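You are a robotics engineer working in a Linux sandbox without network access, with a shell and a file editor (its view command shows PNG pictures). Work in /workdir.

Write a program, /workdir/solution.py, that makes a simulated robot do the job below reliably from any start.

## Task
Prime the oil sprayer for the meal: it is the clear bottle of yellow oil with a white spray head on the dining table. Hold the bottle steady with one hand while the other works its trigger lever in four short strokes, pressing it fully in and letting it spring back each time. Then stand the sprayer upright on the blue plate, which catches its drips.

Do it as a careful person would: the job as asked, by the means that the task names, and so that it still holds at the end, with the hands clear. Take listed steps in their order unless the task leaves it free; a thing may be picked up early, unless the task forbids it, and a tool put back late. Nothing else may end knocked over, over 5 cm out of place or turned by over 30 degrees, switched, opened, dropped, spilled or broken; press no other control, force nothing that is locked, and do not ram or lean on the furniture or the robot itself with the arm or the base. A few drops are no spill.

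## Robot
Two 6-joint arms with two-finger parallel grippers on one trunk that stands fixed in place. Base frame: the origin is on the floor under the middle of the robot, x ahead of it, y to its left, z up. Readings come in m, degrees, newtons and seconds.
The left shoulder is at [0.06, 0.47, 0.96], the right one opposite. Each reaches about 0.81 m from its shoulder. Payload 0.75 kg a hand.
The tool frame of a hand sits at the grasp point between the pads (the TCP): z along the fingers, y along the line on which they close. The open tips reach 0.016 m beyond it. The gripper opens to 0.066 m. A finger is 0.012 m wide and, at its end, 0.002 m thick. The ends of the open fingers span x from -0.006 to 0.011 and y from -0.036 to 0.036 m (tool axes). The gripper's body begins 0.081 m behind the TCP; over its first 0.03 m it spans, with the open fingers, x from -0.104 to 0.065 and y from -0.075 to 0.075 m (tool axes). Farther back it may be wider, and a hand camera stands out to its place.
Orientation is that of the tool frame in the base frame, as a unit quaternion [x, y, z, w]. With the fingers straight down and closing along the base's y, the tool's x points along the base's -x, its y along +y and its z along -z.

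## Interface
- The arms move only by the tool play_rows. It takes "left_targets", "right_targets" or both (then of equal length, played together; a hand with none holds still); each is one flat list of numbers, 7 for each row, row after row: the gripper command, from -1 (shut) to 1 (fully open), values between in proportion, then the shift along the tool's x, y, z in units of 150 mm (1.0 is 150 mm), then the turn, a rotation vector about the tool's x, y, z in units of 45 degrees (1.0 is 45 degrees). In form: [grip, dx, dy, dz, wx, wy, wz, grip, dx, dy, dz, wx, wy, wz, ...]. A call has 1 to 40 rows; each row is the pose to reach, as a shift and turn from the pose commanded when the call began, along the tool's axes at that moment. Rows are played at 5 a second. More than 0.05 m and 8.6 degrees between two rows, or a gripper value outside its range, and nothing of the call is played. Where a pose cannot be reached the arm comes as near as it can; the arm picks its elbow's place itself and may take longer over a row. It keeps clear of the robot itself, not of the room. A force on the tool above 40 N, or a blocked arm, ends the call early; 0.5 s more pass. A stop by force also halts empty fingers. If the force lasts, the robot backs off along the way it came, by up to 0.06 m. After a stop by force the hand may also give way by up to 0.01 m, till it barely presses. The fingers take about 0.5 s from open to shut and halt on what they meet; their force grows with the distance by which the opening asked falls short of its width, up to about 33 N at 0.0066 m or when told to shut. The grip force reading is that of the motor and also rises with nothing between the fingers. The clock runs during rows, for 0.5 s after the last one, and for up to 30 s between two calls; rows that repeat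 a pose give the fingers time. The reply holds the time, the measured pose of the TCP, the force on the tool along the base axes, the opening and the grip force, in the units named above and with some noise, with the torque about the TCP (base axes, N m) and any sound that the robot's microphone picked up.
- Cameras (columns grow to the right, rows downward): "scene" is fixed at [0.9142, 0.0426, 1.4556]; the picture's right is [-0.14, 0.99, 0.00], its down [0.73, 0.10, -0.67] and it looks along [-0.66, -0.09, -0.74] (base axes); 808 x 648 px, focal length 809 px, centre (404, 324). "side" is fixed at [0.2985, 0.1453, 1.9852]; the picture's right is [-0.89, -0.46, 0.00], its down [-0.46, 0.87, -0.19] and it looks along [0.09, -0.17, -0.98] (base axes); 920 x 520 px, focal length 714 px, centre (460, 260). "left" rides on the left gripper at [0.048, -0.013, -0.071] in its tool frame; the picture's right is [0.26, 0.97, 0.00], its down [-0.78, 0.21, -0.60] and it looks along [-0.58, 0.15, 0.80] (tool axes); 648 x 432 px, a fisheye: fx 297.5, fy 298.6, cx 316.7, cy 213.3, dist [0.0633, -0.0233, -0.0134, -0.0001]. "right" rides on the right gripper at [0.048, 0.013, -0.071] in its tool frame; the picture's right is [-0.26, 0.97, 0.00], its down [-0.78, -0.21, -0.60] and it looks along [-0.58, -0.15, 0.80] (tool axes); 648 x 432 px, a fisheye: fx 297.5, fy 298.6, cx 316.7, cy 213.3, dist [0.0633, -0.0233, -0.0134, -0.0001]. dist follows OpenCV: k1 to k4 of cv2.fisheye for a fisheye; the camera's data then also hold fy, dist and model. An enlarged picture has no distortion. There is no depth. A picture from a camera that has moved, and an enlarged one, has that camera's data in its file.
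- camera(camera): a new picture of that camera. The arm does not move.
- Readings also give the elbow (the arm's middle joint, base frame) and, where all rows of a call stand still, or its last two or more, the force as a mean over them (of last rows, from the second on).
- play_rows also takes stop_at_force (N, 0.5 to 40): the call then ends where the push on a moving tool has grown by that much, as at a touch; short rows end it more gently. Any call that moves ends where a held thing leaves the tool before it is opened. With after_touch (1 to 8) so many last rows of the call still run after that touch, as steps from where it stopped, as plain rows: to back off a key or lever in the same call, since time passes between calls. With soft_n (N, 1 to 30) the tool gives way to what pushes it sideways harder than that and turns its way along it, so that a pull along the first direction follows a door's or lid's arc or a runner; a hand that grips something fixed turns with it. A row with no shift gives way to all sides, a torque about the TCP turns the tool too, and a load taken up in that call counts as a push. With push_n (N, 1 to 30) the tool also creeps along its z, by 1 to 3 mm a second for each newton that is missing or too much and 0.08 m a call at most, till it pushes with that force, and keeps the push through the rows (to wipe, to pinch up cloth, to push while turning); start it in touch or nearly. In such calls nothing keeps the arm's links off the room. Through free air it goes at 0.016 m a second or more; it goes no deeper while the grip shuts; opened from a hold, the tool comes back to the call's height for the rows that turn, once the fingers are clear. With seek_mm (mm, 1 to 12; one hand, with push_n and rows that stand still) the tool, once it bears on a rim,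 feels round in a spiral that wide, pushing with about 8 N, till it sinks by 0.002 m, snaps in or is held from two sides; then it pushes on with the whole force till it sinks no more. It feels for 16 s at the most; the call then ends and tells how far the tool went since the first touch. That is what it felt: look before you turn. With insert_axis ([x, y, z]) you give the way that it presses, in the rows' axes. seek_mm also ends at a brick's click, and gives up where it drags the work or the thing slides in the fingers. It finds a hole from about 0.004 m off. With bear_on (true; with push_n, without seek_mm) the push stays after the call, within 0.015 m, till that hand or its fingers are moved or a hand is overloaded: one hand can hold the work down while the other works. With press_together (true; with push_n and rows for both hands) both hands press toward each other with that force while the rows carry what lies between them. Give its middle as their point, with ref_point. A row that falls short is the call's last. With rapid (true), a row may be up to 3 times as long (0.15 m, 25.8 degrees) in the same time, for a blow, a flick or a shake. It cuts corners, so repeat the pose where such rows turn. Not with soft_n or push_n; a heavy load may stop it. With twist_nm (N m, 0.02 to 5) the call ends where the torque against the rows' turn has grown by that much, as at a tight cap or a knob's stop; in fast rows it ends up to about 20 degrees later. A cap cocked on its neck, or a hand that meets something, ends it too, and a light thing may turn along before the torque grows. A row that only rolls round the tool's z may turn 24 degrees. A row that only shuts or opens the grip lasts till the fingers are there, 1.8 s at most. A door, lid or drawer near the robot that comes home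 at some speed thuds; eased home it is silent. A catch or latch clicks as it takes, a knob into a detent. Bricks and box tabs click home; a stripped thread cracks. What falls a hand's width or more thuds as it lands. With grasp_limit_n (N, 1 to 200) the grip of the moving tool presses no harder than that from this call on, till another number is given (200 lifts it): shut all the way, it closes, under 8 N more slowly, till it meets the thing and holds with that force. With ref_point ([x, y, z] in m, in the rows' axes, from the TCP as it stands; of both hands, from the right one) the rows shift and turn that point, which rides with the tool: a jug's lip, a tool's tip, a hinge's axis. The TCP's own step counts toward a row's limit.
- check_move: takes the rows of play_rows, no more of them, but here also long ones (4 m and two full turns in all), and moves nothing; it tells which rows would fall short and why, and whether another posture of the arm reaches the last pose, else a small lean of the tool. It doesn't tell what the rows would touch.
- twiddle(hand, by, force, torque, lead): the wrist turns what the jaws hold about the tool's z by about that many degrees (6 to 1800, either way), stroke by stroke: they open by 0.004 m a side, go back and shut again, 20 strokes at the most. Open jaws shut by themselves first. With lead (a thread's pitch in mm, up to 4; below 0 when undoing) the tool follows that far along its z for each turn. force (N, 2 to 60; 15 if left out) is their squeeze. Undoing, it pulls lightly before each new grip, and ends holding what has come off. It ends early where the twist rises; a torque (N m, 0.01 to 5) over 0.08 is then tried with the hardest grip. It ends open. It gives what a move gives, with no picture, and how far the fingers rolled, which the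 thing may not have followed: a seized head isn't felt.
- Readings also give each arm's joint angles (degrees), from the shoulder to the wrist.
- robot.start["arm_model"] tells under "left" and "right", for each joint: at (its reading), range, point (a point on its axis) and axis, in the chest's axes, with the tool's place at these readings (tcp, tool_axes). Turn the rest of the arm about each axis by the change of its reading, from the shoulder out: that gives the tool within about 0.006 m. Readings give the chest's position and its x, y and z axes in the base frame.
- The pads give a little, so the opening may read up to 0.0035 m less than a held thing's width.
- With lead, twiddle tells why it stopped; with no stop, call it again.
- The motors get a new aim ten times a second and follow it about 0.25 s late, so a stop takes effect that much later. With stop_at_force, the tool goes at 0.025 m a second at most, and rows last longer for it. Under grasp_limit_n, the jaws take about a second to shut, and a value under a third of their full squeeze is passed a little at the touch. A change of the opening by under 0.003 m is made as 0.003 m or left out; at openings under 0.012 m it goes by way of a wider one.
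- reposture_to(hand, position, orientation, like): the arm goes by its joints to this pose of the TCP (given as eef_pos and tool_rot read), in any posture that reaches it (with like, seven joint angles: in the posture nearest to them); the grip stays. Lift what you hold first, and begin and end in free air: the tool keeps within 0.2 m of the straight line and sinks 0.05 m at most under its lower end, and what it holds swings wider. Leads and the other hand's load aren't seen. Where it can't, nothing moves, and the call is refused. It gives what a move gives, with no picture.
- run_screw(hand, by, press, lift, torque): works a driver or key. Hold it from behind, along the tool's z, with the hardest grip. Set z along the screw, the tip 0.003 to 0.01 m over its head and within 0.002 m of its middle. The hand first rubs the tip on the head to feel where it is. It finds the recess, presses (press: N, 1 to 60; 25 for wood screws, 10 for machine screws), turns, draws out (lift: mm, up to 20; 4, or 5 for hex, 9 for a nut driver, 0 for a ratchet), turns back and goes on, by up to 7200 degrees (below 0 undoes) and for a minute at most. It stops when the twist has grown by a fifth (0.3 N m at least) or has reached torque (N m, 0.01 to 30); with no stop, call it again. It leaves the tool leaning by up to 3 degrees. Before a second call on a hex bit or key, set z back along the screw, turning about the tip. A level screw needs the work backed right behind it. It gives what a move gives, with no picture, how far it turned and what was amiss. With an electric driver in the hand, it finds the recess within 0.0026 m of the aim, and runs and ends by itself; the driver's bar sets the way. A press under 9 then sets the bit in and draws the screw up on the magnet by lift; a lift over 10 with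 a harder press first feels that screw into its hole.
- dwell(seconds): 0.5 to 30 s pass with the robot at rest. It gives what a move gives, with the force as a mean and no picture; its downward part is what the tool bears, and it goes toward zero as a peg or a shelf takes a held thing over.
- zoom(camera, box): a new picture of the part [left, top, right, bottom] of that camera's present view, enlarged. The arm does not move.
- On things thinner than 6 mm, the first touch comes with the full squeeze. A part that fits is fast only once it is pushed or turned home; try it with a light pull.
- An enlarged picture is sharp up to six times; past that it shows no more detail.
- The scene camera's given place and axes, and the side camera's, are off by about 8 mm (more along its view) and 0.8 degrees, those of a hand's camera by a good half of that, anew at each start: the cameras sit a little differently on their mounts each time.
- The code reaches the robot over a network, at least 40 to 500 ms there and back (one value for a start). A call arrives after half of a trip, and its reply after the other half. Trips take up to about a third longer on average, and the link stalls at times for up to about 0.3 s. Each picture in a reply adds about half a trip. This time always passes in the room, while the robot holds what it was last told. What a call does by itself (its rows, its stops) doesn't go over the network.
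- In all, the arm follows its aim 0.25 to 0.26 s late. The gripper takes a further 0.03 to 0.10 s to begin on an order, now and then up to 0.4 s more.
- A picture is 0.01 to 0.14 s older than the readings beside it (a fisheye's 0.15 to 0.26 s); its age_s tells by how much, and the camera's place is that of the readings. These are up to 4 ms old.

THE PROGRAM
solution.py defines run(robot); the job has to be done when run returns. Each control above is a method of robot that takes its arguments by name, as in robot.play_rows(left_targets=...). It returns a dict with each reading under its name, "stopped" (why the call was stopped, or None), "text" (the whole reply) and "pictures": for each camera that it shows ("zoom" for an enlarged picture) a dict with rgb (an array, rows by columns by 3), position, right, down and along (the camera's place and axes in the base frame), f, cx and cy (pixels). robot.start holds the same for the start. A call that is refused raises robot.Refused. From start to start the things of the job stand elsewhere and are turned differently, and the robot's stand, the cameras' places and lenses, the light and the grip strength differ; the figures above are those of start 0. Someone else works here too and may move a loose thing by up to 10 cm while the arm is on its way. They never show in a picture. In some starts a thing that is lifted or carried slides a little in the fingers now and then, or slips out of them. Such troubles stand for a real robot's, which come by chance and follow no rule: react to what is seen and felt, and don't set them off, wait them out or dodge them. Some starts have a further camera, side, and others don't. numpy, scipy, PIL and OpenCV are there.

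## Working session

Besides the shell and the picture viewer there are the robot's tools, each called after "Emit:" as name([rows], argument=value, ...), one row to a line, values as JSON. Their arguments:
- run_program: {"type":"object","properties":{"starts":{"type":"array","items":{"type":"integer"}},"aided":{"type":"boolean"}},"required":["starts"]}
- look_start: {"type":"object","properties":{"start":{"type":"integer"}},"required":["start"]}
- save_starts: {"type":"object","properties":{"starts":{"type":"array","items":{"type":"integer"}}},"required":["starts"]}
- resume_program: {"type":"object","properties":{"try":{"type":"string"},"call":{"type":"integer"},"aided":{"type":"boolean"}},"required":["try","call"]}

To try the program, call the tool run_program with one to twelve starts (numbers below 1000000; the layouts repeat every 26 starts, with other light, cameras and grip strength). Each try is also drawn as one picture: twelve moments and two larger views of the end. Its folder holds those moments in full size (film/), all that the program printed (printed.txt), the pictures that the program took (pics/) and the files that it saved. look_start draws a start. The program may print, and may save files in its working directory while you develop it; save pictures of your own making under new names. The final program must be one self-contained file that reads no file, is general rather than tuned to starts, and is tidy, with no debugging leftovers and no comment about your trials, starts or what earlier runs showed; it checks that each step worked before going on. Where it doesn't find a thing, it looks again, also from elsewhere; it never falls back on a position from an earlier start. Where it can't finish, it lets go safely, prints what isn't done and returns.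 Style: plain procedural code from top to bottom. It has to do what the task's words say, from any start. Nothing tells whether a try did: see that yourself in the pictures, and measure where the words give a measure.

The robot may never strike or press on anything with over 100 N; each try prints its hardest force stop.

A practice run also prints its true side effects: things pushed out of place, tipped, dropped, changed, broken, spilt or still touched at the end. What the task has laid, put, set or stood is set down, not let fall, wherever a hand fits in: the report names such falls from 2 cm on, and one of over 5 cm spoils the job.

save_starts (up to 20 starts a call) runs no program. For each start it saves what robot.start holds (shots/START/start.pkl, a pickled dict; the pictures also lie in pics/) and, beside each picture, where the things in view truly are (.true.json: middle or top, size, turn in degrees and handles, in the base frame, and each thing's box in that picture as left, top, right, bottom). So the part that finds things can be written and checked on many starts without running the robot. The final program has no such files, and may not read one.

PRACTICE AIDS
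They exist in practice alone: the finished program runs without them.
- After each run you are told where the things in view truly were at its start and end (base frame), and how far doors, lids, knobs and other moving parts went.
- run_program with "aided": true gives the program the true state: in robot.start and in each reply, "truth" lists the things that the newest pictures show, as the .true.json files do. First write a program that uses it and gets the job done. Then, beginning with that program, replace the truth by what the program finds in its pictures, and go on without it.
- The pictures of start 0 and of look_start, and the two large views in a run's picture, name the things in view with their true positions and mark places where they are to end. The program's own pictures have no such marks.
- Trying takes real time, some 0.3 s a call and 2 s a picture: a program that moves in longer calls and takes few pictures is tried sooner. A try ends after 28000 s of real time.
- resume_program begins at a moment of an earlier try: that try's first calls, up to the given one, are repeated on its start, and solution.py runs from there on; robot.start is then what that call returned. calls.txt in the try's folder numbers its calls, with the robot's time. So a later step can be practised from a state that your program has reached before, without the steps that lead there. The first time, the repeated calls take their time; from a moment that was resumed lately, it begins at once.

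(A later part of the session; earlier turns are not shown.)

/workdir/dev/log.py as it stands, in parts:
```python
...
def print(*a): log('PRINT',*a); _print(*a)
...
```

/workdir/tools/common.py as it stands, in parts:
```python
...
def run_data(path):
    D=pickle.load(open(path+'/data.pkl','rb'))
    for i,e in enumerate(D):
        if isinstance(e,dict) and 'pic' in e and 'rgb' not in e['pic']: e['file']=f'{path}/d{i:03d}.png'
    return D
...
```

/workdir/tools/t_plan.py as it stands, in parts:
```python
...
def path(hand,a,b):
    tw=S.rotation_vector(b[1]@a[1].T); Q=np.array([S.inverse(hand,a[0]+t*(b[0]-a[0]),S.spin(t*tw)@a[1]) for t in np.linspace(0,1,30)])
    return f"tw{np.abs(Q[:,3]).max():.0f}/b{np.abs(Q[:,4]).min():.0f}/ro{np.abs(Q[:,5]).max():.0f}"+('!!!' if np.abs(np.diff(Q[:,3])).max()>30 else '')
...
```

View /workdir/runs/027_start1/film.png

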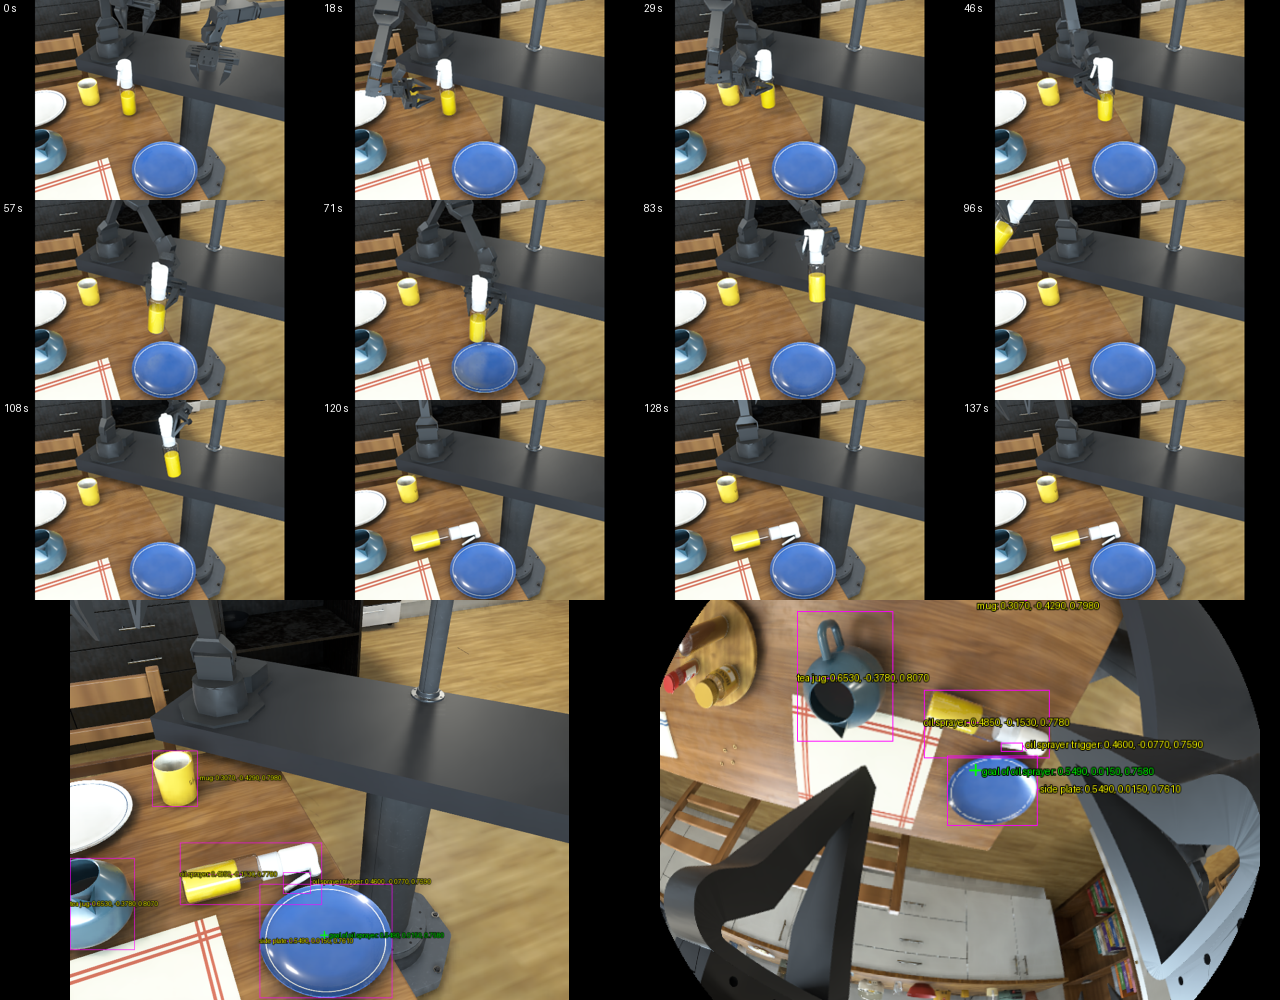

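```bash
cd /workdir; grep -v "search_" runs/027_start1/log.txt | sed -n 50,80p | cut -c1-220; python - <<'EOF'
import sys; sys.path.insert(0,'tools')
from common import *
D=run_data('runs/027_start1')
for i,e in enumerate(D[:22]): print(i,e['tag'],e['cam'],e['truth'].get('mug',{}).get('centre'),e['truth'].get('mug',{}).get('yaw'))
print(D[0]['truth']['mug'])
EOF
```

```text
  drive r [ 0.436 -0.085  0.874] F[-3 -6  2] o0.0573 err [0.1 1.2 7.6] [ 0.6 -0.6 -0.2] t71.1 [true (0.428,-0.051,0.760) nz -133 tilt 6 trig -0.0]
  drive r [ 0.436 -0.084  0.865] F[-2 -5  1] o0.0573 err [-0.5  1.8  2.6] [ 0.4 -0.2  0. ] t73.6 [true (0.428,-0.050,0.751) nz -133 tilt 5 trig -0.0]
  drive r [ 0.438 -0.082  0.864] F[-2  0  3] o0.0573 err [ 1.6  4.3 10.7] [ 0.7 -0.9  0.3] t75.8 [true (0.430,-0.048,0.751) nz -132 tilt 4 trig -0.0]
  travel r [ 0.438 -0.082  0.864] F[-2 -2 -2] o0.0573 err [0.  0.  0.2] q[64.9, 42.9, 0.0, 100.3, 75.5, -66.7, -38.6] t76.7
  set_grip r [ 0.438 -0.081  0.864] F[-4 -8  1] o0.0659 [true (0.410,-0.056,0.746) nz -119 tilt 17 trig -0.0]
>withdraw #41 right
  drive r [ 0.348 -0.081  0.861] F[ 1  1 -5] o0.0659 err [ 0.5  0.2 -3.6] [-0.1  0.5  0.5] t81.3 [true (0.348,-0.044,0.739) nz -111 tilt 43 trig -0.0]
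  travel r [ 0.35  -0.069  1.051] F[  2   1 -13] o0.0661 err [-0.4  2.2 -6.5] q[76.9, 17.6, 0.0, 105.2, 84.6, -73.8, -35.2] t82.6
>survey #43
  travel r [ 0.299 -0.282  1.185] F[  3   4 -10] o0.0659 err [-1.9 -0.3  4. ] q[39.8, -18.5, 0.0, 86.8, -2.4, 92.9, 9.9] t86.7
  travel r [ 0.351 -0.297  1.182] F[-11  -7 -16] o0.0659 err [0.8 0.9 0.9] q[29.2, -2.9, 0.0, 69.7, 2.8, 107.8, -29.4] t90.3
  travel l [0.35  0.297 1.184] F[-10   5 -13] o0.0659 err [-0.  -0.2  3. ] q[29.1, -3.2, 0.0, 69.7, 2.8, 107.7, -29.6] t91.6
  travel r [ 0.451 -0.348  1.182] F[-18  -4 -19] o0.0659 err [ 1.9 -0.2 -1.3] q[13.1, 13.2, 0.0, 49.1, 9.6, 112.6, -62.5] t94.2
  travel l [0.45  0.347 1.184] F[-18   4 -16] o0.0659 err [ 0.4 -0.3  1.5] q[13.2, 13.1, 0.0, 48.6, 9.5, 113.0, -62.8] t95.5
<survey foot [ 0.387 -0.33   0.75 ] nz 68 plate [0.518 0.062 0.75 ] obst 125 [true (0.465,-0.383,1.037) nz -16 tilt 43 trig -0.0]
plan_grasp namespace(hand='right', grasp=(-35), foot=array([ 0.43309428, -0.07361349,  0.75      ]), direction=(90), final=False, cost=(3.786804002573815))
>grasp #57 right -35
  travel r [ 0.285 -0.186  1.031] F[ 5 15 -6] o0.0661 err [-1.3  0.5 -1.3] q[77.5, -2.4, 0.0, 113.9, 125.6, -77.2, -33.6] t102.3
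  STOPPED reposture_to stopped (right hand): the force on the tool passed its limit at 45 N (the readings are from after the stop); the commanded pose is now the measured one | t: 103.9
left_eef_pos: [0.4505, 0.3478, 1.1853]
left_tool_rot: [0.642, 0.762, -0.048, 0.075]
left_force: [-4.6, 2.1, -4.6]
left_wrist_torque: [-0.1, -0.07, -0.03]
left_opening: 0.0659
left_gripper_force: 0.1
left_joint angles: [13.1, 13.3, 0.0, 48.1, 9.5, 113.2, -62.9]
left_elbow: [0.184, 0.4411, 1.
PRINT Starting again: the right arm was stopped on its way: stopped (right hand): the force on the tool passed its limit at 45 N (the readings are from after the stop); the commanded pose is now the measured one
>withdraw #59 right
  drive r [ 0.199 -0.181  0.913] F[-1  9 -5] o0.0659 err [-1.2  8.5  4.6] [ 3.3  0.  -0.2] t107.1 [true (0.209,-0.169,0.745) nz -149 tilt 16 trig -0.0]
  travel r [ 0.198 -0.125  1.043] F[  1   3 -12] o0.0659 err [-1.1  1.5 -1.7] q[91.2, 4.3, 0.0, 100.6, 133.5, -88.4, -33.6] t108.2
0 survey scene [0.323, -0.418, 0.798] -155.0
1 survey right [0.323, -0.418, 0.798] -155.0
2 survey left [0.323, -0.418, 0.798] -155.0
3 grasp right [0.323, -0.418, 0.798] -155.0
4 grasp right [0.323, -0.418, 0.798] -155.0
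5 grasp right [0.323, -0.418, 0.798] -155.0
6 grasp right [0.323, -0.418, 0.798] -155.0
7 grasp right [0.323, -0.418, 0.798] -155.0
8 carry right [0.323, -0.418, 0.798] -155.0
9 carry right [0.323, -0.418, 0.798] -155.0
10 carry right [0.323, -0.418, 0.798] -155.0
11 carry right [0.323, -0.418, 0.798] -155.0
12 carry right [0.323, -0.418, 0.798] -155.0
13 carry right [0.323, -0.418, 0.798] -155.0
14 survey scene [0.323, -0.418, 0.798] -155.0
15 survey left [0.323, -0.418, 0.798] -155.0
16 straighten right [0.323, -0.418, 0.798] -155.0
17 survey scene [0.323, -0.418, 0.798] -155.0
18 survey right [0.323, -0.418, 0.798] -155.0
19 survey left [0.323, -0.418, 0.798] -155.0
20 survey scene [0.323, -0.418, 0.798] -155.0
21 survey right [0.323, -0.418, 0.798] -155.0
{'name': 'mug', 'centre': [0.323, -0.418, 0.798], 'size': [0.117, 0.078, 0.095], 'yaw': -155.0, 'tilt': 0, 'foot_top_z': [0.75, 0.845], 'handles': [[0.276, -0.44, 0.804]]}
```

```bash
cd /workdir; grep -v "search_\|  fit \|trigger_angle" runs/027_start2/log.txt | cut -c1-200; cat runs/027_start2/printed.txt | head -20; grep -h SOUND runs/02[67]*/log.txt | sort | uniq -c
```

```text
>survey #0
  travel r [ 0.299 -0.283  1.187] F[8 7 8] o0.066 err [-2.4 -1.6  5.8] q[40.0, -18.7, 0.0, 86.6, -2.9, 93.1, 10.3] t2.0
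  travel l [0.299 0.283 1.188] F[ 7 -7 11] o0.066 err [-2.   1.4  6.8] q[40.0, -18.7, 0.0, 86.5, -2.9, 93.0, 10.3] t3.5
<survey foot [ 0.614 -0.208  0.75 ] nz -108 plate [0.536 0.036 0.75 ] obst 38 [true (0.591,-0.204,0.750) nz -109 tilt 0 trig -0.0]
plan_grasp namespace(hand='right', grasp=(60), foot=array([ 0.60340119, -0.17342082,  0.75      ]), direction=(-35), final=False, cost=(15.698008790299193))
>grasp #5 right 60
  travel r [ 0.582 -0.331  1.104] F[2 1 4] o0.066 err [ 0.6 -1.   0.2] q[-1.2, 10.3, 0.0, 97.8, -93.0, -49.0, 52.3] t10.2
  travel r [ 0.546 -0.33   0.883] F[2 0 5] o0.066 err [ 1.1 -1.5  1.1] q[-1.4, 27.3, 0.0, 108.8, -93.6, -49.5, 52.6] t11.2
  drive r [ 0.528 -0.259  0.845] F[-1 -1 -4] o0.066 err [-0.7  1.4 -1.4] [-0.1  0.3 -0.1] t15.3 [true (0.591,-0.204,0.750) nz -109 tilt 0 trig -0.0]
  drive r [ 0.559 -0.215  0.859] F[-2  0  1] o0.066 err [-1.   2.2  0. ] [ 0.1 -0.1  0.3] t18.7 [true (0.591,-0.204,0.750) nz -109 tilt 0 trig -0.0]
  drive r [ 0.562 -0.217  0.859] F[-1 -1 -2] o0.066 err [-0.7  1.2 -0.2] [0.1 0.1 0.2] t21.1 [true (0.591,-0.204,0.750) nz -109 tilt 0 trig -0.0]
  drive r [ 0.58  -0.188  0.859] F[ 6  1 -1] o0.066 err [1.1 1.5 1.2] [ 0.2 -0.3  0.2] t24.0 [true (0.591,-0.204,0.750) nz -109 tilt 0 trig -0.0]
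  set_grip r [ 0.58  -0.189  0.859] F[4 1 0] o0.0567 [true (0.590,-0.204,0.750) nz -108 tilt 0 trig -0.0]
  hold grip point in tool [ 0.8 -1.2 -1.3] axis [-55.2  -0.2 -15.3] nozzle 35.5 z0.750 [true (0.590,-0.204,0.750) nz -108 tilt 0 trig -0.0]
<grasp grip point in tool [ 0.8 -1.2 -1.3] axis [-55.2  -0.2 -15.3] nozzle 35.5 shift [-0.031  0.015 -0.003] [true (0.590,-0.204,0.750) nz -108 tilt 0 trig -0.0]
>carry #18 [ 0.603 -0.173  0.75 ] -35
  drive r [ 0.579 -0.188  0.894] F[ 3  0 -9] o0.0567 err [-0.5  0.9 -3.9] [-0.4  0.   0.3] t29.1 [true (0.589,-0.203,0.785) nz -108 tilt 0 trig -0.0]
  hold grip point in tool [ 1.  -1.1 -1.5] axis [-55.2  -0.3 -15.4] nozzle 35.5 z0.784 [true (0.589,-0.203,0.785) nz -108 tilt 0 trig -0.0]
  drive r [ 0.58  -0.179  0.899] F[-1  0 -8] o0.0567 err [0.9 0.6 0.8] [ 0.5  0.3 -0.3] t33.6 [true (0.586,-0.195,0.785) nz -132 tilt 1 trig -0.0]
  hold grip point in tool [ 1.9 -0.2 -2.6] axis [-55.3  -0.9 -14.9] nozzle 35.5 z0.788 [true (0.586,-0.195,0.785) nz -132 tilt 1 trig -0.0]
  drive r [ 0.581 -0.17   0.904] F[ 5  4 -5] o0.0567 err [0.9 2.2 5.5] [ 0.5 -0.2  0.1] t37.9 [true (0.583,-0.183,0.788) nz -155 tilt 1 trig -0.0]
  drive r [ 0.58  -0.173  0.899] F[ 2  1 -6] o0.0567 err [-0.1 -0.5  0.9] [-0.  -0.1 -0.4] t39.6 [true (0.582,-0.185,0.784) nz -155 tilt 1 trig -0.0]
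  hold grip point in tool [ 2.1 -0.2 -2.8] axis [-55.3  -1.2 -14.9] nozzle 35.5 z0.789 [true (0.582,-0.185,0.784) nz -155 tilt 1 trig -0.0]
  drive r [ 0.578 -0.163  0.901] F[-2 -4 -2] o0.0567 err [-1.   2.7  2.6] [ 0.3 -0.4  0.4] t43.9 [true (0.579,-0.172,0.784) nz -178 tilt 1 trig -0.0]
  hold grip point in tool [ 2.  -0.2 -3. ] axis [-55.3  -1.1 -15. ] nozzle 35.5 z0.791 [true (0.579,-0.172,0.784) nz -178 tilt 1 trig -0.0]
  drive r [ 0.576 -0.157  0.897] F[ 7  6 -4] o0.0567 err [-0.9  2.2 -1.4] [0.2 0.2 0.3] t48.1 [true (0.578,-0.161,0.777) nz 159 tilt 3 trig -0.0]
  hold grip point in tool [ 2.3 -0.1 -4.1] axis [-55.2  -0.3 -15.3] nozzle 35.5 z0.787 [true (0.578,-0.161,0.777) nz 159 tilt 3 trig -0.0]
>survey #29
<survey foot [ 0.605 -0.163  0.75 ] nz 160 plate [0.536 0.036 0.75 ] obst 24 [true (0.578,-0.161,0.777) nz 159 tilt 3 trig -0.0]
>straighten #31
>set_down #32
  drive r [ 0.576 -0.158  0.884] F[ 7  6 -4] o0.0567 err [-0.7 -0.8 -0.8] [-0.3  0.  -0.2] t53.4 [true (0.577,-0.162,0.764) nz 159 tilt 3 trig -0.0]
  drive r [ 0.576 -0.157  0.871] F[ 8 11 -5] o0.0567 err [-0.3 -0.  -1.4] [-0.1  0.   0.1] t55.6 [true (0.578,-0.161,0.751) nz 159 tilt 2 trig -0.0]
  drive r [ 0.578 -0.155  0.869] F[ 0 -1  3] o0.0567 err [ 1.7  1.5 10.1] [-0.  -0.5  0.3] t57.8 [true (0.579,-0.160,0.750) nz 159 tilt 2 trig -0.0]
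  travel r [ 0.578 -0.155  0.869] F[-4 -6  1] o0.0567 err [-0.1  0.1  0.1] q[49.8, 60.0, 0.0, 56.9, 101.6, -78.4, -66.8] t58.5
  set_grip r [ 0.578 -0.155  0.868] F[-3 -5  0] o0.066 [true (0.575,-0.158,0.750) nz 159 tilt 1 trig -0.0]
>withdraw #37 right
  drive r [ 0.504 -0.102  0.865] F[ 7 10 -2] o0.066 err [ 0.1  1.1 -3.6] [-0.   0.5  0.4] t63.5 [true (0.575,-0.159,0.750) nz 159 tilt 0 trig -0.0]
  travel r [ 0.515 -0.084  1.033] F[-1  0 -6] o0.066 err [ 0.7  1.8 -3.9] q[59.0, 47.0, 0.0, 49.1, 106.1, -86.4, -64.6] t64.5
>survey #39
  travel r [ 0.299 -0.284  1.187] F[7 7 6] o0.066 err [-2.6 -2.4  5.2] q[40.0, -18.9, 0.0, 87.0, -3.0, 92.9, 9.7] t69.8
<survey foot [ 0.599 -0.164  0.75 ] nz 160 plate [0.536 0.036 0.75 ] obst 34 [true (0.575,-0.159,0.750) nz 159 tilt 0 trig -0.0]
plan_grasp namespace(hand='right', grasp=(65), foot=array([0.536, 0.036, 0.75 ]), direction=(87.5), final=True, cost=(7.231503839944422))
>grasp #43 right 65
  travel r [ 0.577 -0.289  1.102] F[1 2 5] o0.066 err [ 0.6 -0.4 -0.1] q[3.3, 11.8, 0.0, 95.5, -94.6, -49.3, 53.8] t76.9
  travel r [ 0.54  -0.292  0.883] F[3 0 4] o0.066 err [ 1. -1.  1.] q[3.0, 28.5, 0.0, 106.5, -94.9, -49.9, 53.9] t78.0
  drive r [ 0.516 -0.218  0.844] F[-6 -1 -1] o0.066 err [-0.9  0.9 -1.7] [-0.2  0.6 -0.2] t82.0 [true (0.575,-0.159,0.750) nz 159 tilt 0 trig -0.0]
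  drive r [ 0.545 -0.173  0.862] F[ 2  1 -1] o0.066 err [-0.1  2.4  3.2] [ 0.4 -0.4  0.3] t85.3 [true (0.575,-0.159,0.750) nz 159 tilt 0 trig -0.0]
  drive r [ 0.544 -0.175  0.857] F[-4 -1 -1] o0.066 err [-1.5  0.  -1.3] [-0.1  0.3  0.2] t87.0 [true (0.575,-0.159,0.750) nz 159 tilt 0 trig -0.0]
  drive r [ 0.549 -0.176  0.861] F[ 3  0 -2] o0.066 err [1.7 1.  2. ] [ 0.  -0.6  0.1] t89.4 [true (0.575,-0.159,0.750) nz 159 tilt 0 trig -0.0]
  drive r [ 0.562 -0.146  0.858] F[ 9  2 -4] o0.066 err [ 1.1  1.4 -0.3] [ 0.2  0.1 -0.1] t92.4 [true (0.575,-0.159,0.750) nz 159 tilt 0 trig -0.0]
  set_grip r [ 0.562 -0.146  0.857] F[8 2 0] o0.0576 [true (0.574,-0.159,0.750) nz 159 tilt 0 trig -0.0]
  hold grip point in tool [-2.  -0.5 -0.3] axis [-55.2   0.8 -15.3] nozzle 99.9 z0.752 [true (0.574,-0.159,0.750) nz 159 tilt 0 trig -0.0]
<grasp grip point in tool [-2.  -0.5 -0.3] axis [-55.2   0.8 -15.3] nozzle 99.9 shift [-0.035  0.013 -0.005] [true (0.574,-0.159,0.750) nz 159 tilt 0 trig -0.0]
>carry #57 [0.536 0.036 0.75 ] 87.5
  drive r [ 0.562 -0.144  0.889] F[ 2  0 -8] o0.0576 err [-0.7  0.9 -4.3] [0.  0.2 0.3] t97.5 [true (0.574,-0.156,0.782) nz 159 tilt 1 trig -0.0]
  hold grip point in tool [-1.7 -0.4 -0.6] axis [-55.3   0.7 -15.1] nozzle 99.9 z0.783 [true (0.574,-0.156,0.782) nz 159 tilt 1 trig -0.0]
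  drive r [ 0.552 -0.104  0.9  ] F[ 4  2 -5] o0.0576 err [2.  1.8 6.6] [-0.1 -0.9  0.2] t100.8 [true (0.565,-0.116,0.794) nz 164 tilt 1 trig -0.0]
  drive r [ 0.55  -0.106  0.894] F[-2  0 -5] o0.0576 err [-0.3 -0.1  0.8] [ 0.1  0.1 -0.1] t102.6 [true (0.563,-0.118,0.788) nz 164 tilt 0 trig -0.0]
  hold grip point in tool [-1.3 -0.  -1. ] axis [-55.3   0.5 -14.8] nozzle 100.0 z0.789 [true (0.563,-0.118,0.788) nz 164 tilt 0 trig -0.0]
  drive r [ 0.538 -0.065  0.896] F[ 2  1 -6] o0.0576 err [-0.1  0.8  1.7] [ 0.3 -0.2 -0. ] t105.8 [true (0.551,-0.077,0.790) nz 168 tilt 0 trig -0.0]
  hold grip point in tool [-1.3  0.  -0.9] axis [-55.3   0.5 -14.8] nozzle 100.0 z0.790 [true (0.551,-0.077,0.790) nz 168 tilt 0 trig -0.0]
  drive r [ 0.525 -0.026  0.895] F[ 4  4 -4] o0.0576 err [-0.1  0.8  1.6] [-0.1 -0.2  0. ] t109.1 [true (0.539,-0.036,0.790) nz 173 tilt 0 trig -0.0]
  hold grip point in tool [-1.2  0.2 -0.8] axis [-55.4   0.5 -14.7] nozzle 99.9 z0.790 [true (0.539,-0.036,0.790) nz 173 tilt 0 trig -0.0]
  drive r [0.511 0.013 0.893] F[ 5  4 -5] o0.0576 err [-0.7  0.4 -1. ] [-0.1  0.1  0.2] t112.4 [true (0.526,0.003,0.788) nz 178 tilt 1 trig -0.0]
  hold grip point in tool [-1.2  0.2 -0.9] axis [-55.4   0.4 -14.7] nozzle 99.9 z0.787 [true (0.526,0.003,0.788) nz 178 tilt 1 trig -0.0]
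  drive r [0.499 0.052 0.894] F[ 2  2 -4] o0.0576 err [-0.5  0.4 -0.2] [ 0.2 -0.  -0.2] t115.8 [true (0.514,0.043,0.790) nz -178 tilt 1 trig -0.0]
  hold grip point in tool [-1.1  0.2 -1.1] axis [-55.3   0.4 -14.8] nozzle 99.9 z0.788 [true (0.514,0.043,0.790) nz -178 tilt 1 trig -0.0]
>survey #70
<survey foot [0.535 0.039 0.75 ] nz -176 plate [0.536 0.036 0.75 ] obst 53 [true (0.514,0.043,0.790) nz -178 tilt 1 trig -0.0]
>prime #72
  >approach_trigger #72 left 100.505
    travel l [0.505 0.155 1.147] F[-16   4  -6] o0.066 err [1.1 0.3 1.8] q[17.9, 12.8, 0.0, 82.8, -107.9, -59.2, 64.7] t123.0
    travel l [0.466 0.168 0.939] F[ 4 -2  4] o0.066 err [2.2 0.6 1.4] q[17.7, 24.3, 0.0, 100.1, -107.9, -59.6, 64.6] t124.2
    drive l [0.444 0.151 0.952] F[ 1 -1 -1] o0.066 err [-0.8 -0.5 -1.3] [0.3 0.2 0.1] t128.2 [true (0.513,0.043,0.789) nz -178 tilt 1 trig -0.0]
    drive l [0.441 0.11  0.961] F[ 0  1 -1] o0.066 err [-1.8 -1.   1.5] [-0.1  0.1 -0.4] t130.6 [true (0.513,0.043,0.789) nz -178 tilt 1 trig -0.0]
    set_grip l [0.441 0.11  0.961] F[-2  1 -1] o0.0 [true (0.513,0.043,0.789) nz -178 tilt 1 trig -0.0]
  <approach_trigger [0.4383 0.0317 0.9587]
  drive l [0.436 0.03  0.958] F[-6  4 -2] o0.0 err [-2.6 -1.3 -1.1] [-0.1  0.3 -0.4] t136.1 [true (0.513,0.043,0.789) nz -178 tilt 1 trig -0.0]
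  drive l [0.44 0.03 0.96] F[10 -4 -2] o0.0 err [ 1.8 -0.9  0.9] [-0.2 -0.3  0.2] t138.0 [true (0.513,0.043,0.789) nz -178 tilt 1 trig -0.0]
  >stroke #83 left 1.0
  drive l [0.435 0.031 0.956] F[ 4 -2 -3] o0.0 err [-2.9  0.4 -2.8] [ 0.3  0.5 -0.4] t146.0 [true (0.513,0.042,0.790) nz -178 tilt 0 trig -0.0]
  drive l [0.438 0.03  0.96 ] F[ 4 -2 -2] o0.0 err [-0.3 -0.4  1.6] [-0.4 -0.2 -0.2] t147.8 [true (0.513,0.042,0.790) nz -178 tilt 1 trig -0.0]
  >stroke #91 left 1.0
  >stroke #97 left 1.0
  >stroke #101 left 1.0
  >withdraw #105 left
    drive l [0.439 0.12  0.961] F[ 8 -2 -3] o0.0 err [-0.1 -0.9 -0.8] [ 0.3 -0.  -0.2] t165.4 [true (0.513,0.043,0.789) nz -178 tilt 1 trig -0.0]
    travel l [0.442 0.12  1.172] F[-2 -1 -8] o0.0 err [-0.4  0.2  1.4] q[21.8, 11.5, 0.0, 94.7, -79.5, -69.0, 37.3] t166.6
    set_grip l [0.442 0.12  1.174] F[ 4 -3 -4] o0.066 [true (0.513,0.043,0.789) nz -178 tilt 1 trig -0.0]
>carry #108 [0.537 0.034 0.75 ] 65
  hold grip point in tool [-1.3  0.  -1.1] axis [-55.6  -0.3 -13.9] nozzle 101.4 z0.787 [true (0.513,0.043,0.789) nz -178 tilt 1 trig -0.0]
  drive r [0.5   0.049 0.884] F[-3 -3 -8] o0.0573 err [-0.6 -1.  -9.5] [-0.6  0.8  0.3] t172.8 [true (0.514,0.038,0.776) nz 160 tilt 2 trig -0.0]
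  drive r [0.503 0.049 0.892] F[ 5  6 -8] o0.0573 err [ 1.8 -0.9 -1.7] [ 0.1  0.  -0.5] t174.5 [true (0.516,0.038,0.784) nz 159 tilt 1 trig -0.0]
  hold grip point in tool [-1.7 -0.1 -0.7] axis [-55.6  -0.2 -13.8] nozzle 101.3 z0.787 [true (0.516,0.038,0.784) nz 159 tilt 1 trig -0.0]
>survey #112
  travel l [0.3   0.283 1.19 ] F[ 3 -2 -5] o0.066 err [-1.6  1.9  8.1] q[40.0, -19.0, 0.0, 86.7, -3.2, 92.6, 10.1] t179.1
<survey foot [0.538 0.031 0.75 ] nz 164 plate [0.536 0.036 0.75 ] obst 45 [true (0.516,0.038,0.786) nz 159 tilt 1 trig -0.0]
>straighten #115
  hold grip point in tool [-1.6 -0.1 -0.7] axis [-55.6  -0.2 -13.9] nozzle 101.3 z0.788 [true (0.516,0.038,0.786) nz 159 tilt 1 trig -0.0]
>set_down #116
  drive r [0.504 0.05  0.889] F[ 0  2 -2] o0.0573 err [0.8 1.2 8.1] [ 0.4 -0.4 -0. ] t185.1 [true (0.517,0.039,0.782) nz 159 tilt 0 trig -0.0]
  travel r [0.504 0.05  0.888] F[-4 -4 -2] o0.0573 err [ 0.4 -0.3 -0.8] q[43.9, 47.1, 0.0, 80.1, -44.0, -28.7, 33.0] t185.9
  set_grip r [0.504 0.05  0.889] F[-5 -4  3] o0.066 [true (0.517,0.038,0.755) nz 159 tilt 0 trig -0.0]
>withdraw #119 right
  drive r [ 0.465 -0.031  0.886] F[ 1  0 -2] o0.066 err [ 0.  -0.5 -2.9] [-0.1  0.3 -0.1] t190.6 [true (0.517,0.038,0.755) nz 159 tilt 0 trig -0.0]
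  travel r [ 0.468 -0.027  1.143] F[ 1 -1 -7] o0.066 err [-0.   0.8  1.7] q[39.7, 16.3, 0.0, 97.3, -37.9, -40.2, 22.2] t191.8
>survey #121
  travel r [ 0.299 -0.283  1.19 ] F[ 3  2 -8] o0.066 err [-2.3 -1.7  8.1] q[40.3, -19.0, 0.0, 86.7, -3.3, 92.6, 10.1] t195.1
<survey foot [0.534 0.03  0.75 ] nz 160 plate [0.536 0.036 0.75 ] obst 55 [true (0.517,0.038,0.755) nz 159 tilt 0 trig -0.0]
PRINT The sprayer is primed and stands on the blue plate.
END calls 125 cpu 42.1 [true (0.517,0.038,0.755) nz 159 tilt 0 trig -0.0]
The sprayer is primed and stands on the blue plate.
```

```bash
cd /workdir; grep -v "search_\|^left_\|^r$\|^  *travel" runs/027_start12/log.txt | head -150 | sed 's/grip point in tool/g/; s/ trig -0.0//' | cut -c1-170
```

```text
>survey #0
<survey foot [ 0.593 -0.173  0.75 ] nz 44 plate [0.516 0.05  0.75 ] obst 85 [true (0.591,-0.170,0.750) nz 45 tilt 0]
plan_grasp namespace(hand='right', grasp=(-15), foot=array([ 0.59252461, -0.17285038,  0.75      ]), direction=(20), final=False, cost=(8.358895553820197))
>grasp #10 right -15
  fit [6] foot [ 0.5869 -0.184   0.764 ] lean [-3.9  3.7] nz 44.1 q [0.67, 0.6, 1.44]
  drive r [ 0.503 -0.156  0.868] F[ 3  3 -1] o0.0661 err [ 0.9  0.1 -1. ] [-0.1  0.   0.1] t28.7 [true (0.591,-0.170,0.750) nz 45 tilt 0]
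  fit [7] foot [ 0.5775 -0.1735  0.7651] lean [-1.8  1.9] nz 44.1 q [0.72, 0.54, 1.55]
  drive r [ 0.541 -0.164  0.875] F[-2 -1 -2] o0.0661 err [-0.8 -2.6 -1. ] [-0.7 -0.2 -0.4] t32.5 [true (0.591,-0.170,0.750) nz 45 tilt 0]
  fit [8] foot [ 0.5771 -0.1755  0.7622] lean [-1.4  2.3] nz 44.0 q [0.68, 0.39, 1.42]
  drive r [ 0.543 -0.163  0.873] F[-1 -1  1] o0.0661 err [ 0.7 -0.6 -0.3] [0.1 0.1 0.2] t35.6 [true (0.591,-0.170,0.750) nz 45 tilt 0]
  fit [9] foot [ 0.5773 -0.1752  0.7618] lean [-1.4  2.2] nz 44.0 q [0.71, 0.41, 1.4]
  drive r [ 0.574 -0.174  0.871] F[-5 -6  0] o0.0661 err [-0.3 -2.8 -2.5] [-0.5  0.4 -0.3] t39.4 [true (0.591,-0.170,0.750) nz 45 tilt 0]
  fit [10] foot [ 0.5783 -0.177   0.7596] lean [-1.3  3.1] nz 43.9 q [0.55, 0.46, 1.03]
  set_grip r [ 0.574 -0.173  0.871] F[-3 -2  0] o0.0585 [true (0.590,-0.173,0.750) nz 45 tilt 0]
  fit [11] foot [ 0.5768 -0.1795  0.7597] lean [-1.2  2.8] nz 44.0 q [0.56, 0.36, 1.07]
  hold g [-0.5 -0.6  0.3] axis [-55.2  -0.2 -15.3] nozzle 61.5 z0.750 [true (0.590,-0.173,0.750) nz 45 tilt 0]
<grasp g [-0.5 -0.6  0.3] axis [-55.2  -0.2 -15.3] nozzle 61.5 shift [-0.014 -0.004  0.01 ] [true (0.590,-0.173,0.750) nz 45 tilt 0]
>carry #23 [ 0.593 -0.173  0.75 ] 20
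  drive r [ 0.574 -0.173  0.902] F[-4 -5 -6] o0.0585 err [ 0.3 -1.  -7.4] [-0.4  0.5 -0. ] t46.0 [true (0.590,-0.172,0.780) nz 45 tilt 1]
  drive r [ 0.574 -0.173  0.904] F[ 5  4 -9] o0.0585 err [-0.1 -0.6 -4.9] [-0.1  0.3 -0. ] t48.1 [true (0.590,-0.172,0.783) nz 45 tilt 1]
  fit [12] foot [ 0.5804 -0.1806  0.7935] lean [-1.8  3.7] nz 44.7 q [0.62, 0.36, 1.05]
  hold g [-1.8  0.3  2.5] axis [-55.    0.  -16.2] nozzle 61.6 z0.784 [true (0.590,-0.172,0.783) nz 45 tilt 1]
  STOPPED play_rows stopped in row 9 (right hand): the held thing left the tool; the commanded pose is now the measured one | t: 52.2
  drive r [ 0.573 -0.175  0.919] F[-1 -2  1] o0.0445 err [ 2.2 -1.9 10.5] [ 0.5 -1.1 -1.1] t52.2 [true (0.586,-0.176,0.750) nz 50 tilt 1]
PRINT Starting again: a move of the right hand was stopped: stopped in row 9 (right hand): the held thing left the tool; the commanded pose is now the measured one
>straighten #27
  fit [13] foot [ 0.5629 -0.1731  0.7961] lean [ 6.1 -1.5] nz 61.5 q [0.11, 0.35, 0.53]
>set_down #28
  drive r [ 0.575 -0.175  0.919] F[-4 -4  8] o0.0445 err [ 2.   0.6 11.9] [ 0.  -1.2  0. ] t55.8 [true (0.588,-0.176,0.750) nz 50 tilt 1]
  set_grip r [ 0.575 -0.175  0.919] F[-2 -3 -1] o0.0661 [true (0.586,-0.178,0.750) nz 50 tilt 0]
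>withdraw #31 right
  drive r [ 0.486 -0.175  0.918] F[ 2  3 -3] o0.0661 err [ 0.6  0.6 -1.9] [-0.2  0.2  0. ] t62.5 [true (0.586,-0.178,0.750) nz 50 tilt 0]
>survey #33
<survey foot [ 0.588 -0.18   0.75 ] nz 52 plate [0.514 0.054 0.75 ] obst 86 [true (0.586,-0.178,0.750) nz 50 tilt 0]
plan_grasp namespace(hand='right', grasp=(-35), foot=array([0.514, 0.054, 0.75 ]), direction=(90.0), final=True, cost=(7.260381010951134))
>grasp #43 right -35
  fit [20] foot [ 0.5658 -0.1891  0.7666] lean [0.4 1.8] nz 52.0 q [0.7, 0.5, 1.46]
  drive r [ 0.501 -0.141  0.878] F[ 0 -2  0] o0.0661 err [ 0.1 -1.6  0.3] [-0.3  0.2  0.2] t95.4 [true (0.586,-0.178,0.750) nz 50 tilt 0]
  fit [21] foot [ 0.5726 -0.189   0.7627] lean [-2.4  3.3] nz 52.1 q [0.56, 0.63, 1.48]
  drive r [ 0.541 -0.166  0.876] F[-1 -1  1] o0.0661 err [-0.  -2.3  3.3] [-0.1  0.  -0.5] t99.3 [true (0.586,-0.178,0.750) nz 50 tilt 0]
  drive r [ 0.542 -0.164  0.873] F[ 8 13 -3] o0.0661 err [ 1.  -0.1  1.2] [ 0.3 -0.3 -0.1] t101.5 [true (0.586,-0.178,0.750) nz 50 tilt 0]
  fit [22] foot [ 0.572  -0.1864  0.762 ] lean [-1.7  3.1] nz 52.0 q [0.66, 0.45, 1.34]
  drive r [ 0.542 -0.163  0.872] F[-8 -9  2] o0.0661 err [ 0.1 -1.7  0.3] [-0.1 -0.2  0. ] t104.6 [true (0.586,-0.178,0.750) nz 50 tilt 0]
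  fit [23] foot [ 0.5719 -0.1866  0.762 ] lean [-1.8  3.1] nz 52.0 q [0.65, 0.44, 1.31]
  drive r [ 0.569 -0.181  0.873] F[ 8 11 -3] o0.0661 err [ 0.7 -0.2 -0.8] [-0.3  0.3 -0.2] t108.3 [true (0.586,-0.178,0.750) nz 50 tilt 0]
  fit [24] foot [ 0.5722 -0.1869  0.7601] lean [-2.   3.8] nz 52.0 q [0.43, 0.3, 0.9]
PRINT Starting again: the sprayer is not where it was
>withdraw #55 right
  drive r [ 0.498 -0.129  0.868] F[ 6  9 -4] o0.0661 err [ 1.8 -0.4 -4.7] [-0.1  0.4  0.4] t112.8 [true (0.586,-0.178,0.750) nz 50 tilt 0]
>survey #57
<survey foot [ 0.588 -0.18   0.75 ] nz 52 plate [0.516 0.046 0.75 ] obst 89 [true (0.586,-0.178,0.750) nz 50 tilt 0]
plan_grasp namespace(hand='right', grasp=(-35), foot=array([0.516, 0.046, 0.75 ]), direction=(90.0), final=True, cost=(6.270868683877274))
>grasp #67 right -35
  fit [31] foot [ 0.5667 -0.1895  0.7664] lean [-0.1  2.1] nz 51.9 q [0.68, 0.43, 1.47]
  drive r [ 0.501 -0.141  0.875] F[-3 -5 -1] o0.0661 err [-0.3 -1.9 -1.4] [-0.3  0.3  0.1] t146.9 [true (0.586,-0.178,0.750) nz 50 tilt 0]
  fit [32] foot [ 0.5618 -0.1837  0.7634] lean [0.6 1.9] nz 52.0 q [0.65, 0.57, 1.46]
  drive r [ 0.536 -0.163  0.878] F[ -8 -11   1] o0.0661 err [-0.2 -2.1  2.9] [-0.2 -0.2 -0.2] t150.4 [true (0.586,-0.178,0.750) nz 50 tilt 0]
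  fit [33] foot [ 0.5657 -0.1858  0.761 ] lean [-0.1  2.7] nz 52.0 q [0.69, 0.52, 1.33]
  drive r [ 0.538 -0.162  0.873] F[-7 -7  0] o0.0661 err [-0.8 -0.8  1.3] [-0.   0.2  0.2] t153.7 [true (0.586,-0.178,0.750) nz 50 tilt 0]
  fit [34] foot [ 0.5658 -0.1851  0.7611] lean [-0.2  2.7] nz 52.0 q [0.69, 0.54, 1.34]
  drive r [ 0.539 -0.161  0.874] F[ 2  2 -2] o0.0661 err [0.5 0.1 1.5] [ 0.4 -0.   0.2] t156.8 [true (0.586,-0.178,0.750) nz 50 tilt 0]
  fit [35] foot [ 0.5715 -0.187   0.7621] lean [-1.6  3. ] nz 51.9 q [0.67, 0.44, 1.36]
  drive r [ 0.568 -0.182  0.878] F[ 3  4 -1] o0.0661 err [-0.4 -1.2  4. ] [-0.2 -0.3 -0.6] t160.7 [true (0.586,-0.178,0.750) nz 50 tilt 0]
  drive r [ 0.569 -0.18   0.875] F[ 0  2 -2] o0.0661 err [0.6 0.6 1.3] [ 0.1 -0.1  0. ] t162.8 [true (0.586,-0.178,0.750) nz 50 tilt 0]
  fit [36] foot [ 0.5695 -0.1857  0.7593] lean [0.4 2.8] nz 51.9 q [0.57, 0.37, 1.28]
  set_grip r [ 0.569 -0.18   0.875] F[-11 -13   1] o0.0577 [true (0.586,-0.178,0.750) nz 49 tilt 0]
  fit [37] foot [ 0.5692 -0.186   0.7593] lean [0.4 2.7] nz 51.8 q [0.57, 0.37, 1.18]
  hold g [3.9 0.4 1.6] axis [-55.8   1.  -13. ] nozzle 85.5 z0.750 [true (0.586,-0.178,0.750) nz 49 tilt 0]
<grasp g [3.9 0.4 1.6] axis [-55.8   1.  -13. ] nozzle 85.5 shift [-0.018 -0.006  0.009] [true (0.586,-0.178,0.750) nz 49 tilt 0]
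>carry #83 [0.516 0.046 0.75 ] 90.0
  drive r [ 0.568 -0.18   0.91 ] F[ 6  7 -9] o0.051 err [-0.5 -0.2 -3.6] [0.1 0.1 0.1] t169.5 [true (0.586,-0.175,0.750) nz 51 tilt 4]
  fit [38] foot [ 0.572  -0.1996  0.7604] lean [-0.6  8.2] nz 50.4 q [0.64, 0.52, 0.96]
  hold g [36.9 -0.2 11.7] axis [-54.5   4.9 -16.9] nozzle 84.6 z0.751 [true (0.586,-0.175,0.750) nz 51 tilt 4]
PRINT Starting again: the bottle has slid in the fingers
>straighten #85
  fit [39] foot [ 0.5722 -0.1997  0.7604] lean [-0.7  8.2] nz 50.4 q [0.64, 0.49, 0.94]
  hold g [36.9 -0.1 11.7] axis [-54.5   4.9 -17. ] nozzle 84.6 z0.751 [true (0.586,-0.175,0.750) nz 51 tilt 4]
  drive r [ 0.572 -0.194  0.926] F[14 16 -8] o0.051 err [ 0.7  0.9 -3.5] [-0.4  0.1 -0.1] t174.9 [true (0.588,-0.185,0.768) nz 51 tilt 4]
  fit [40] foot [ 0.5726 -0.2002  0.7758] lean [0.6 3.2] nz 50.3 q [0.6, 0.52, 0.93]
  hold g [36.9 -0.3 11.9] axis [-54.5   4.9 -17. ] nozzle 84.6 z0.767 [true (0.588,-0.185,0.768) nz 51 tilt 4]
>set_down #88
  drive r [ 0.572 -0.194  0.92 ] F[ 5  6 -4] o0.051 err [0.1 0.1 5.7] [ 0.5 -0.2  0.1] t178.4 [true (0.588,-0.185,0.762) nz 51 tilt 4]
  drive r [ 0.572 -0.194  0.917] F[-5 -7 -3] o0.051 err [-0.2 -0.3  9. ] [ 0.8 -0.6 -0.1] t180.9 [true (0.588,-0.185,0.758) nz 50 tilt 4]
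  set_grip r [ 0.572 -0.194  0.916] F[-6 -8  0] o0.0658 [true (0.581,-0.178,0.750) nz 47 tilt 0]
>withdraw #92 right
  drive r [ 0.498 -0.143  0.912] F[-3 -6 -2] o0.0658 err [ 0.3 -0.6 -3.9] [-0.5  0.4  0.2] t187.3 [true (0.581,-0.178,0.750) nz 47 tilt 0]
>survey #94
<survey foot [ 0.583 -0.181  0.75 ] nz 48 plate [0.516 0.052 0.75 ] obst 83 [true (0.581,-0.178,0.750) nz 47 tilt 0]
plan_grasp namespace(hand='right', grasp=(-35), foot=array([0.516, 0.052, 0.75 ]), direction=(90.0), final=True, cost=(6.940397847011187))
>grasp #104 right -35
  fit [47] foot [ 0.5613 -0.1902  0.7671] lean [0.3 2.1] nz 48.0 q [0.71, 0.47, 1.42]
  drive r [ 0.498 -0.14   0.875] F[-4 -6  0] o0.0658 err [ 1.2  0.2 -2.5] [-0.2 -0.1  0.2] t220.3 [true (0.581,-0.178,0.750) nz 47 tilt 0]
  fit [48] foot [ 0.5564 -0.1838  0.7636] lean [0.6 1.9] nz 48.0 q [0.64, 0.55, 1.43]
  drive r [ 0.532 -0.162  0.879] F[1 3 2] o0.0658 err [ 1.5 -0.3  3.7] [ 0.5 -0.4 -0.3] t223.8 [true (0.581,-0.178,0.750) nz 47 tilt 0]
  drive r [ 0.532 -0.162  0.876] F[-11 -15   2] o0.0658 err [ 1.1 -0.7  0.6] [-0.2  0.1 -0.2] t225.9 [true (0.581,-0.178,0.750) nz 47 tilt 0]
  fit [49] foot [ 0.5674 -0.1894  0.761 ] lean [-1.9  3.6] nz 47.9 q [0.69, 0.48, 1.42]
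  drive r [ 0.538 -0.164  0.869] F[10 12 -5] o0.0658 err [ 1.  -0.4 -1.3] [ 0.5 -0.2  0. ] t229.2 [true (0.581,-0.178,0.750) nz 47 tilt 0]
  fit [50] foot [ 0.5627 -0.1855  0.7611] lean [-0.8  2.8] nz 47.9 q [0.42, 0.52, 1.24]
  drive r [ 0.56  -0.182  0.87 ] F[ 5  6 -2] o0.0658 err [-0.9 -1.9 -3.3] [-0.3  0.2 -0.2] t232.9 [true (0.582,-0.179,0.750) nz 44 tilt 0]
  fit [51] foot [ 0.5672 -0.1879  0.76  ] lean [-1.9  3.6] nz 47.9 q [0.41, 0.35, 1.11]
  set_grip r [ 0.56  -0.182  0.87 ] F[ 4  4 -1] o0.0585 [true (0.580,-0.182,0.750) nz 44 tilt 0]
  fit [52] foot [ 0.5653 -0.1896  0.76  ] lean [-1.7  3.3] nz 47.9 q [0.45, 0.37, 1.11]
  hold g [-2.5 -0.1  1.9] axis [-55.1  -0.5 -15.7] nozzle 77.8 z0.750 [true (0.580,-0.182,0.750) nz 44 tilt 0]
<grasp g [-2.5 -0.1  1.9] axis [-55.1  -0.5 -15.7] nozzle 77.8 shift [-0.016 -0.007  0.01 ] [true (0.580,-0.182,0.750) nz 44 tilt 0]
>carry #118 [ 0.568 -0.099  0.75 ] 82.5
  drive r [ 0.56  -0.182  0.907] F[-3 -5  0] o0.0585 err [ 0.5 -0.8 -0.9] [-0.1  0.2 -0.3] t240.0 [true (0.581,-0.182,0.750) nz 44 tilt 2]
  fit [53] foot [ 0.5715 -0.2041  0.7598] lean [-2.5  7. ] nz 40.9 q [0.5, 0.49, 1.04]
  hold g [33.  -1.2 17.7] axis [-54.3   1.7 -18.3] nozzle 77.4 z0.750 [true (0.581,-0.182,0.750) nz 44 tilt 2]
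PRINT Starting again: the bottle has slid in the fingers
>straighten #120
  fit [54] foot [ 0.5722 -0.2047  0.7596] lean [-2.7  7.2] nz 41.0 q [0.5, 0.52, 1.02]
  hold g [33.2 -1.2 18.1] axis [-54.2   1.7 -18.5] nozzle 77.4 z0.750 [true (0.581,-0.182,0.750) nz 44 tilt 2]
>set_down #121
  drive r [ 0.561 -0.181  0.906] F[-5 -4  2] o0.0585 err [ 0.9  1.  11.1] [ 0.  -0.5  0.3] t244.7 [true (0.582,-0.181,0.750) nz 44 tilt 2]
  set_grip r [ 0.561 -0.181  0.906] F[-8 -9  0] o0.0661 [true (0.580,-0.184,0.750) nz 44 tilt 0]
>withdraw #124 right
  drive r [ 0.489 -0.126  0.904] F[ 7 13 -1] o0.0661 err [ 0.7  2.3 -1.6] [ 0.4 -0.   0.3] t251.0 [true (0.580,-0.183,0.750) nz 42 tilt 0]
>survey #126
<survey foot [ 0.582 -0.186  0.75 ] nz 40 plate [0.514 0.05  0.75 ] obst 82 [true (0.580,-0.183,0.750) nz 42 tilt 0]
plan_grasp namespace(hand='right', grasp=(10), foot=array([ 0.58170656, -0.1862544 ,  0.75      ]), direction=(45), final=False, cost=(8.254201094983271))
>grasp #136 right 10
  fit [61] foot [ 0.5784 -0.185   0.77  ] lean [-2.9  2.2] nz 40.0 q [0.75, 0.61, 1.6]
  drive r [ 0.494 -0.196  0.877] F[ 2  3 -2] o0.0661 err [ 0.1 -0.8 -1.4] [-0.1  0.2 -0.1] t283.8 [true (0.580,-0.183,0.750) nz 42 tilt 0]
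  fit [62] foot [ 0.5751 -0.1777  0.7671] lean [-2.2  0.7] nz 40.0 q [0.66, 0.42, 1.51]
  drive r [ 0.539 -0.183  0.876] F[ 0  1 -3] o0.0661 err [ 1.  -1.  -1.6] [-0.2 -0.2 -0.2] t287.5 [true (0.580,-0.183,0.750) nz 42 tilt 0]
  fit [63] foot [ 0.5758 -0.1787  0.7642] lean [-3.5  0.8] nz 40.0 q [0.66, 0.46, 1.46]
  drive r [ 0.569 -0.178  0.871] F[-4 -2 -1] o0.0661 err [-0.2 -1.  -4.7] [-0.4  0.4  0.2] t291.2 [true (0.580,-0.183,0.750) nz 42 tilt 0]
  drive r [ 0.568 -0.178  0.872] F[ 5  5 -4] o0.0661 err [-0.4 -0.5 -4.2] [-0.1  0.3 -0. ] t293.3 [true (0.580,-0.183,0.750) nz 42 tilt 0]
  drive r [ 0.569 -0.178  0.873] F[ 4  5 -5] o0.0661 err [-0.3 -0.8 -3.3] [-0.3  0.3 -0.1] t295.4 [true (0.580,-0.183,0.750) nz 42 tilt 0]
  fit [64] foot [ 0.5739 -0.18    0.7612] lean [-2.9  1.1] nz 40.0 q [0.67, 0.52, 1.23]
  set_grip r [ 0.568 -0.178  0.873] F[4 4 0] o0.0585 [true (0.580,-0.184,0.750) nz 42 tilt 0]
  fit [65] foot [ 0.5738 -0.1803  0.7611] lean [-2.9  1. ] nz 40.1 q [0.63, 0.48, 1.16]
  hold g [-0.3 -0.3 -0.5] axis [-55.4  -0.2 -14.4] nozzle 169.4 z0.750 [true (0.580,-0.184,0.750) nz 42 tilt 0]
<grasp g [-0.3 -0.3 -0.5] axis [-55.4  -0.2 -14.4] nozzle 169.4 shift [-0.008  0.006  0.011] [true (0.580,-0.184,0.750) nz 42 tilt 0]
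>carry #149 [ 0.582 -0.186  0.75 ] 45
  STOPPED play_rows stopped in row 7 (right hand): the held thing left the tool; the commanded pose is now the measured one | t: 302.4
  drive r [ 0.57  -0.178  0.918] F[0 1 0] o0.0448 err [ 1.9 -0.4  7.2] [ 0.3 -0.7 -0.2] t302.4 [true (0.583,-0.182,0.750) nz 42 tilt 1]
PRINT Starting again: a move of the right hand was stopped: stopped in row 7 (right hand): the held thing left the tool; the commanded pose is now the measured one
>straighten #150
  fit [66] foot [ 0.5722 -0.1797  0.7906] lean [-0.5  0.9] nz 179.1 q [0.12, 0.38, 0.38]
>set_down #151
  drive r [ 0.572 -0.177  0.918] F[-3 -2  3] o0.0448 err [ 1.3  0.7 12. ] [ 0.2 -1.5 -0.1] t306.0 [true (0.585,-0.182,0.750) nz 42 tilt 1]
  set_grip r [ 0.572 -0.178  0.918] F[-2 -2  1] o0.0658 [true (0.584,-0.182,0.750) nz 42 tilt 1]
>withdraw #154 right
  drive r [ 0.483 -0.192  0.918] F[ 1 -2 -2] o0.0658 err [ 0.2 -0.1 -0.7] [0.1 0.2 0.1] t312.3 [true (0.583,-0.182,0.750) nz 42 tilt 0]
>survey #156
<survey foot [ 0.584 -0.185  0.75 ] nz 44 plate [0.516 0.054 0.75 ] obst 84 [true (0.583,-0.182,0.750) nz 42 tilt 0]
plan_grasp namespace(hand='right', grasp=(-40), foot=array([0.516, 0.054, 0.75 ]), direction=(90.0), final=True, cost=(7.91336819698086))
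>grasp #166 right -40
  fit [73] foot [ 0.5602 -0.1936  0.766 ] lean [0.8 2.2] nz 44.0 q [0.66, 0.53, 1.46]
```

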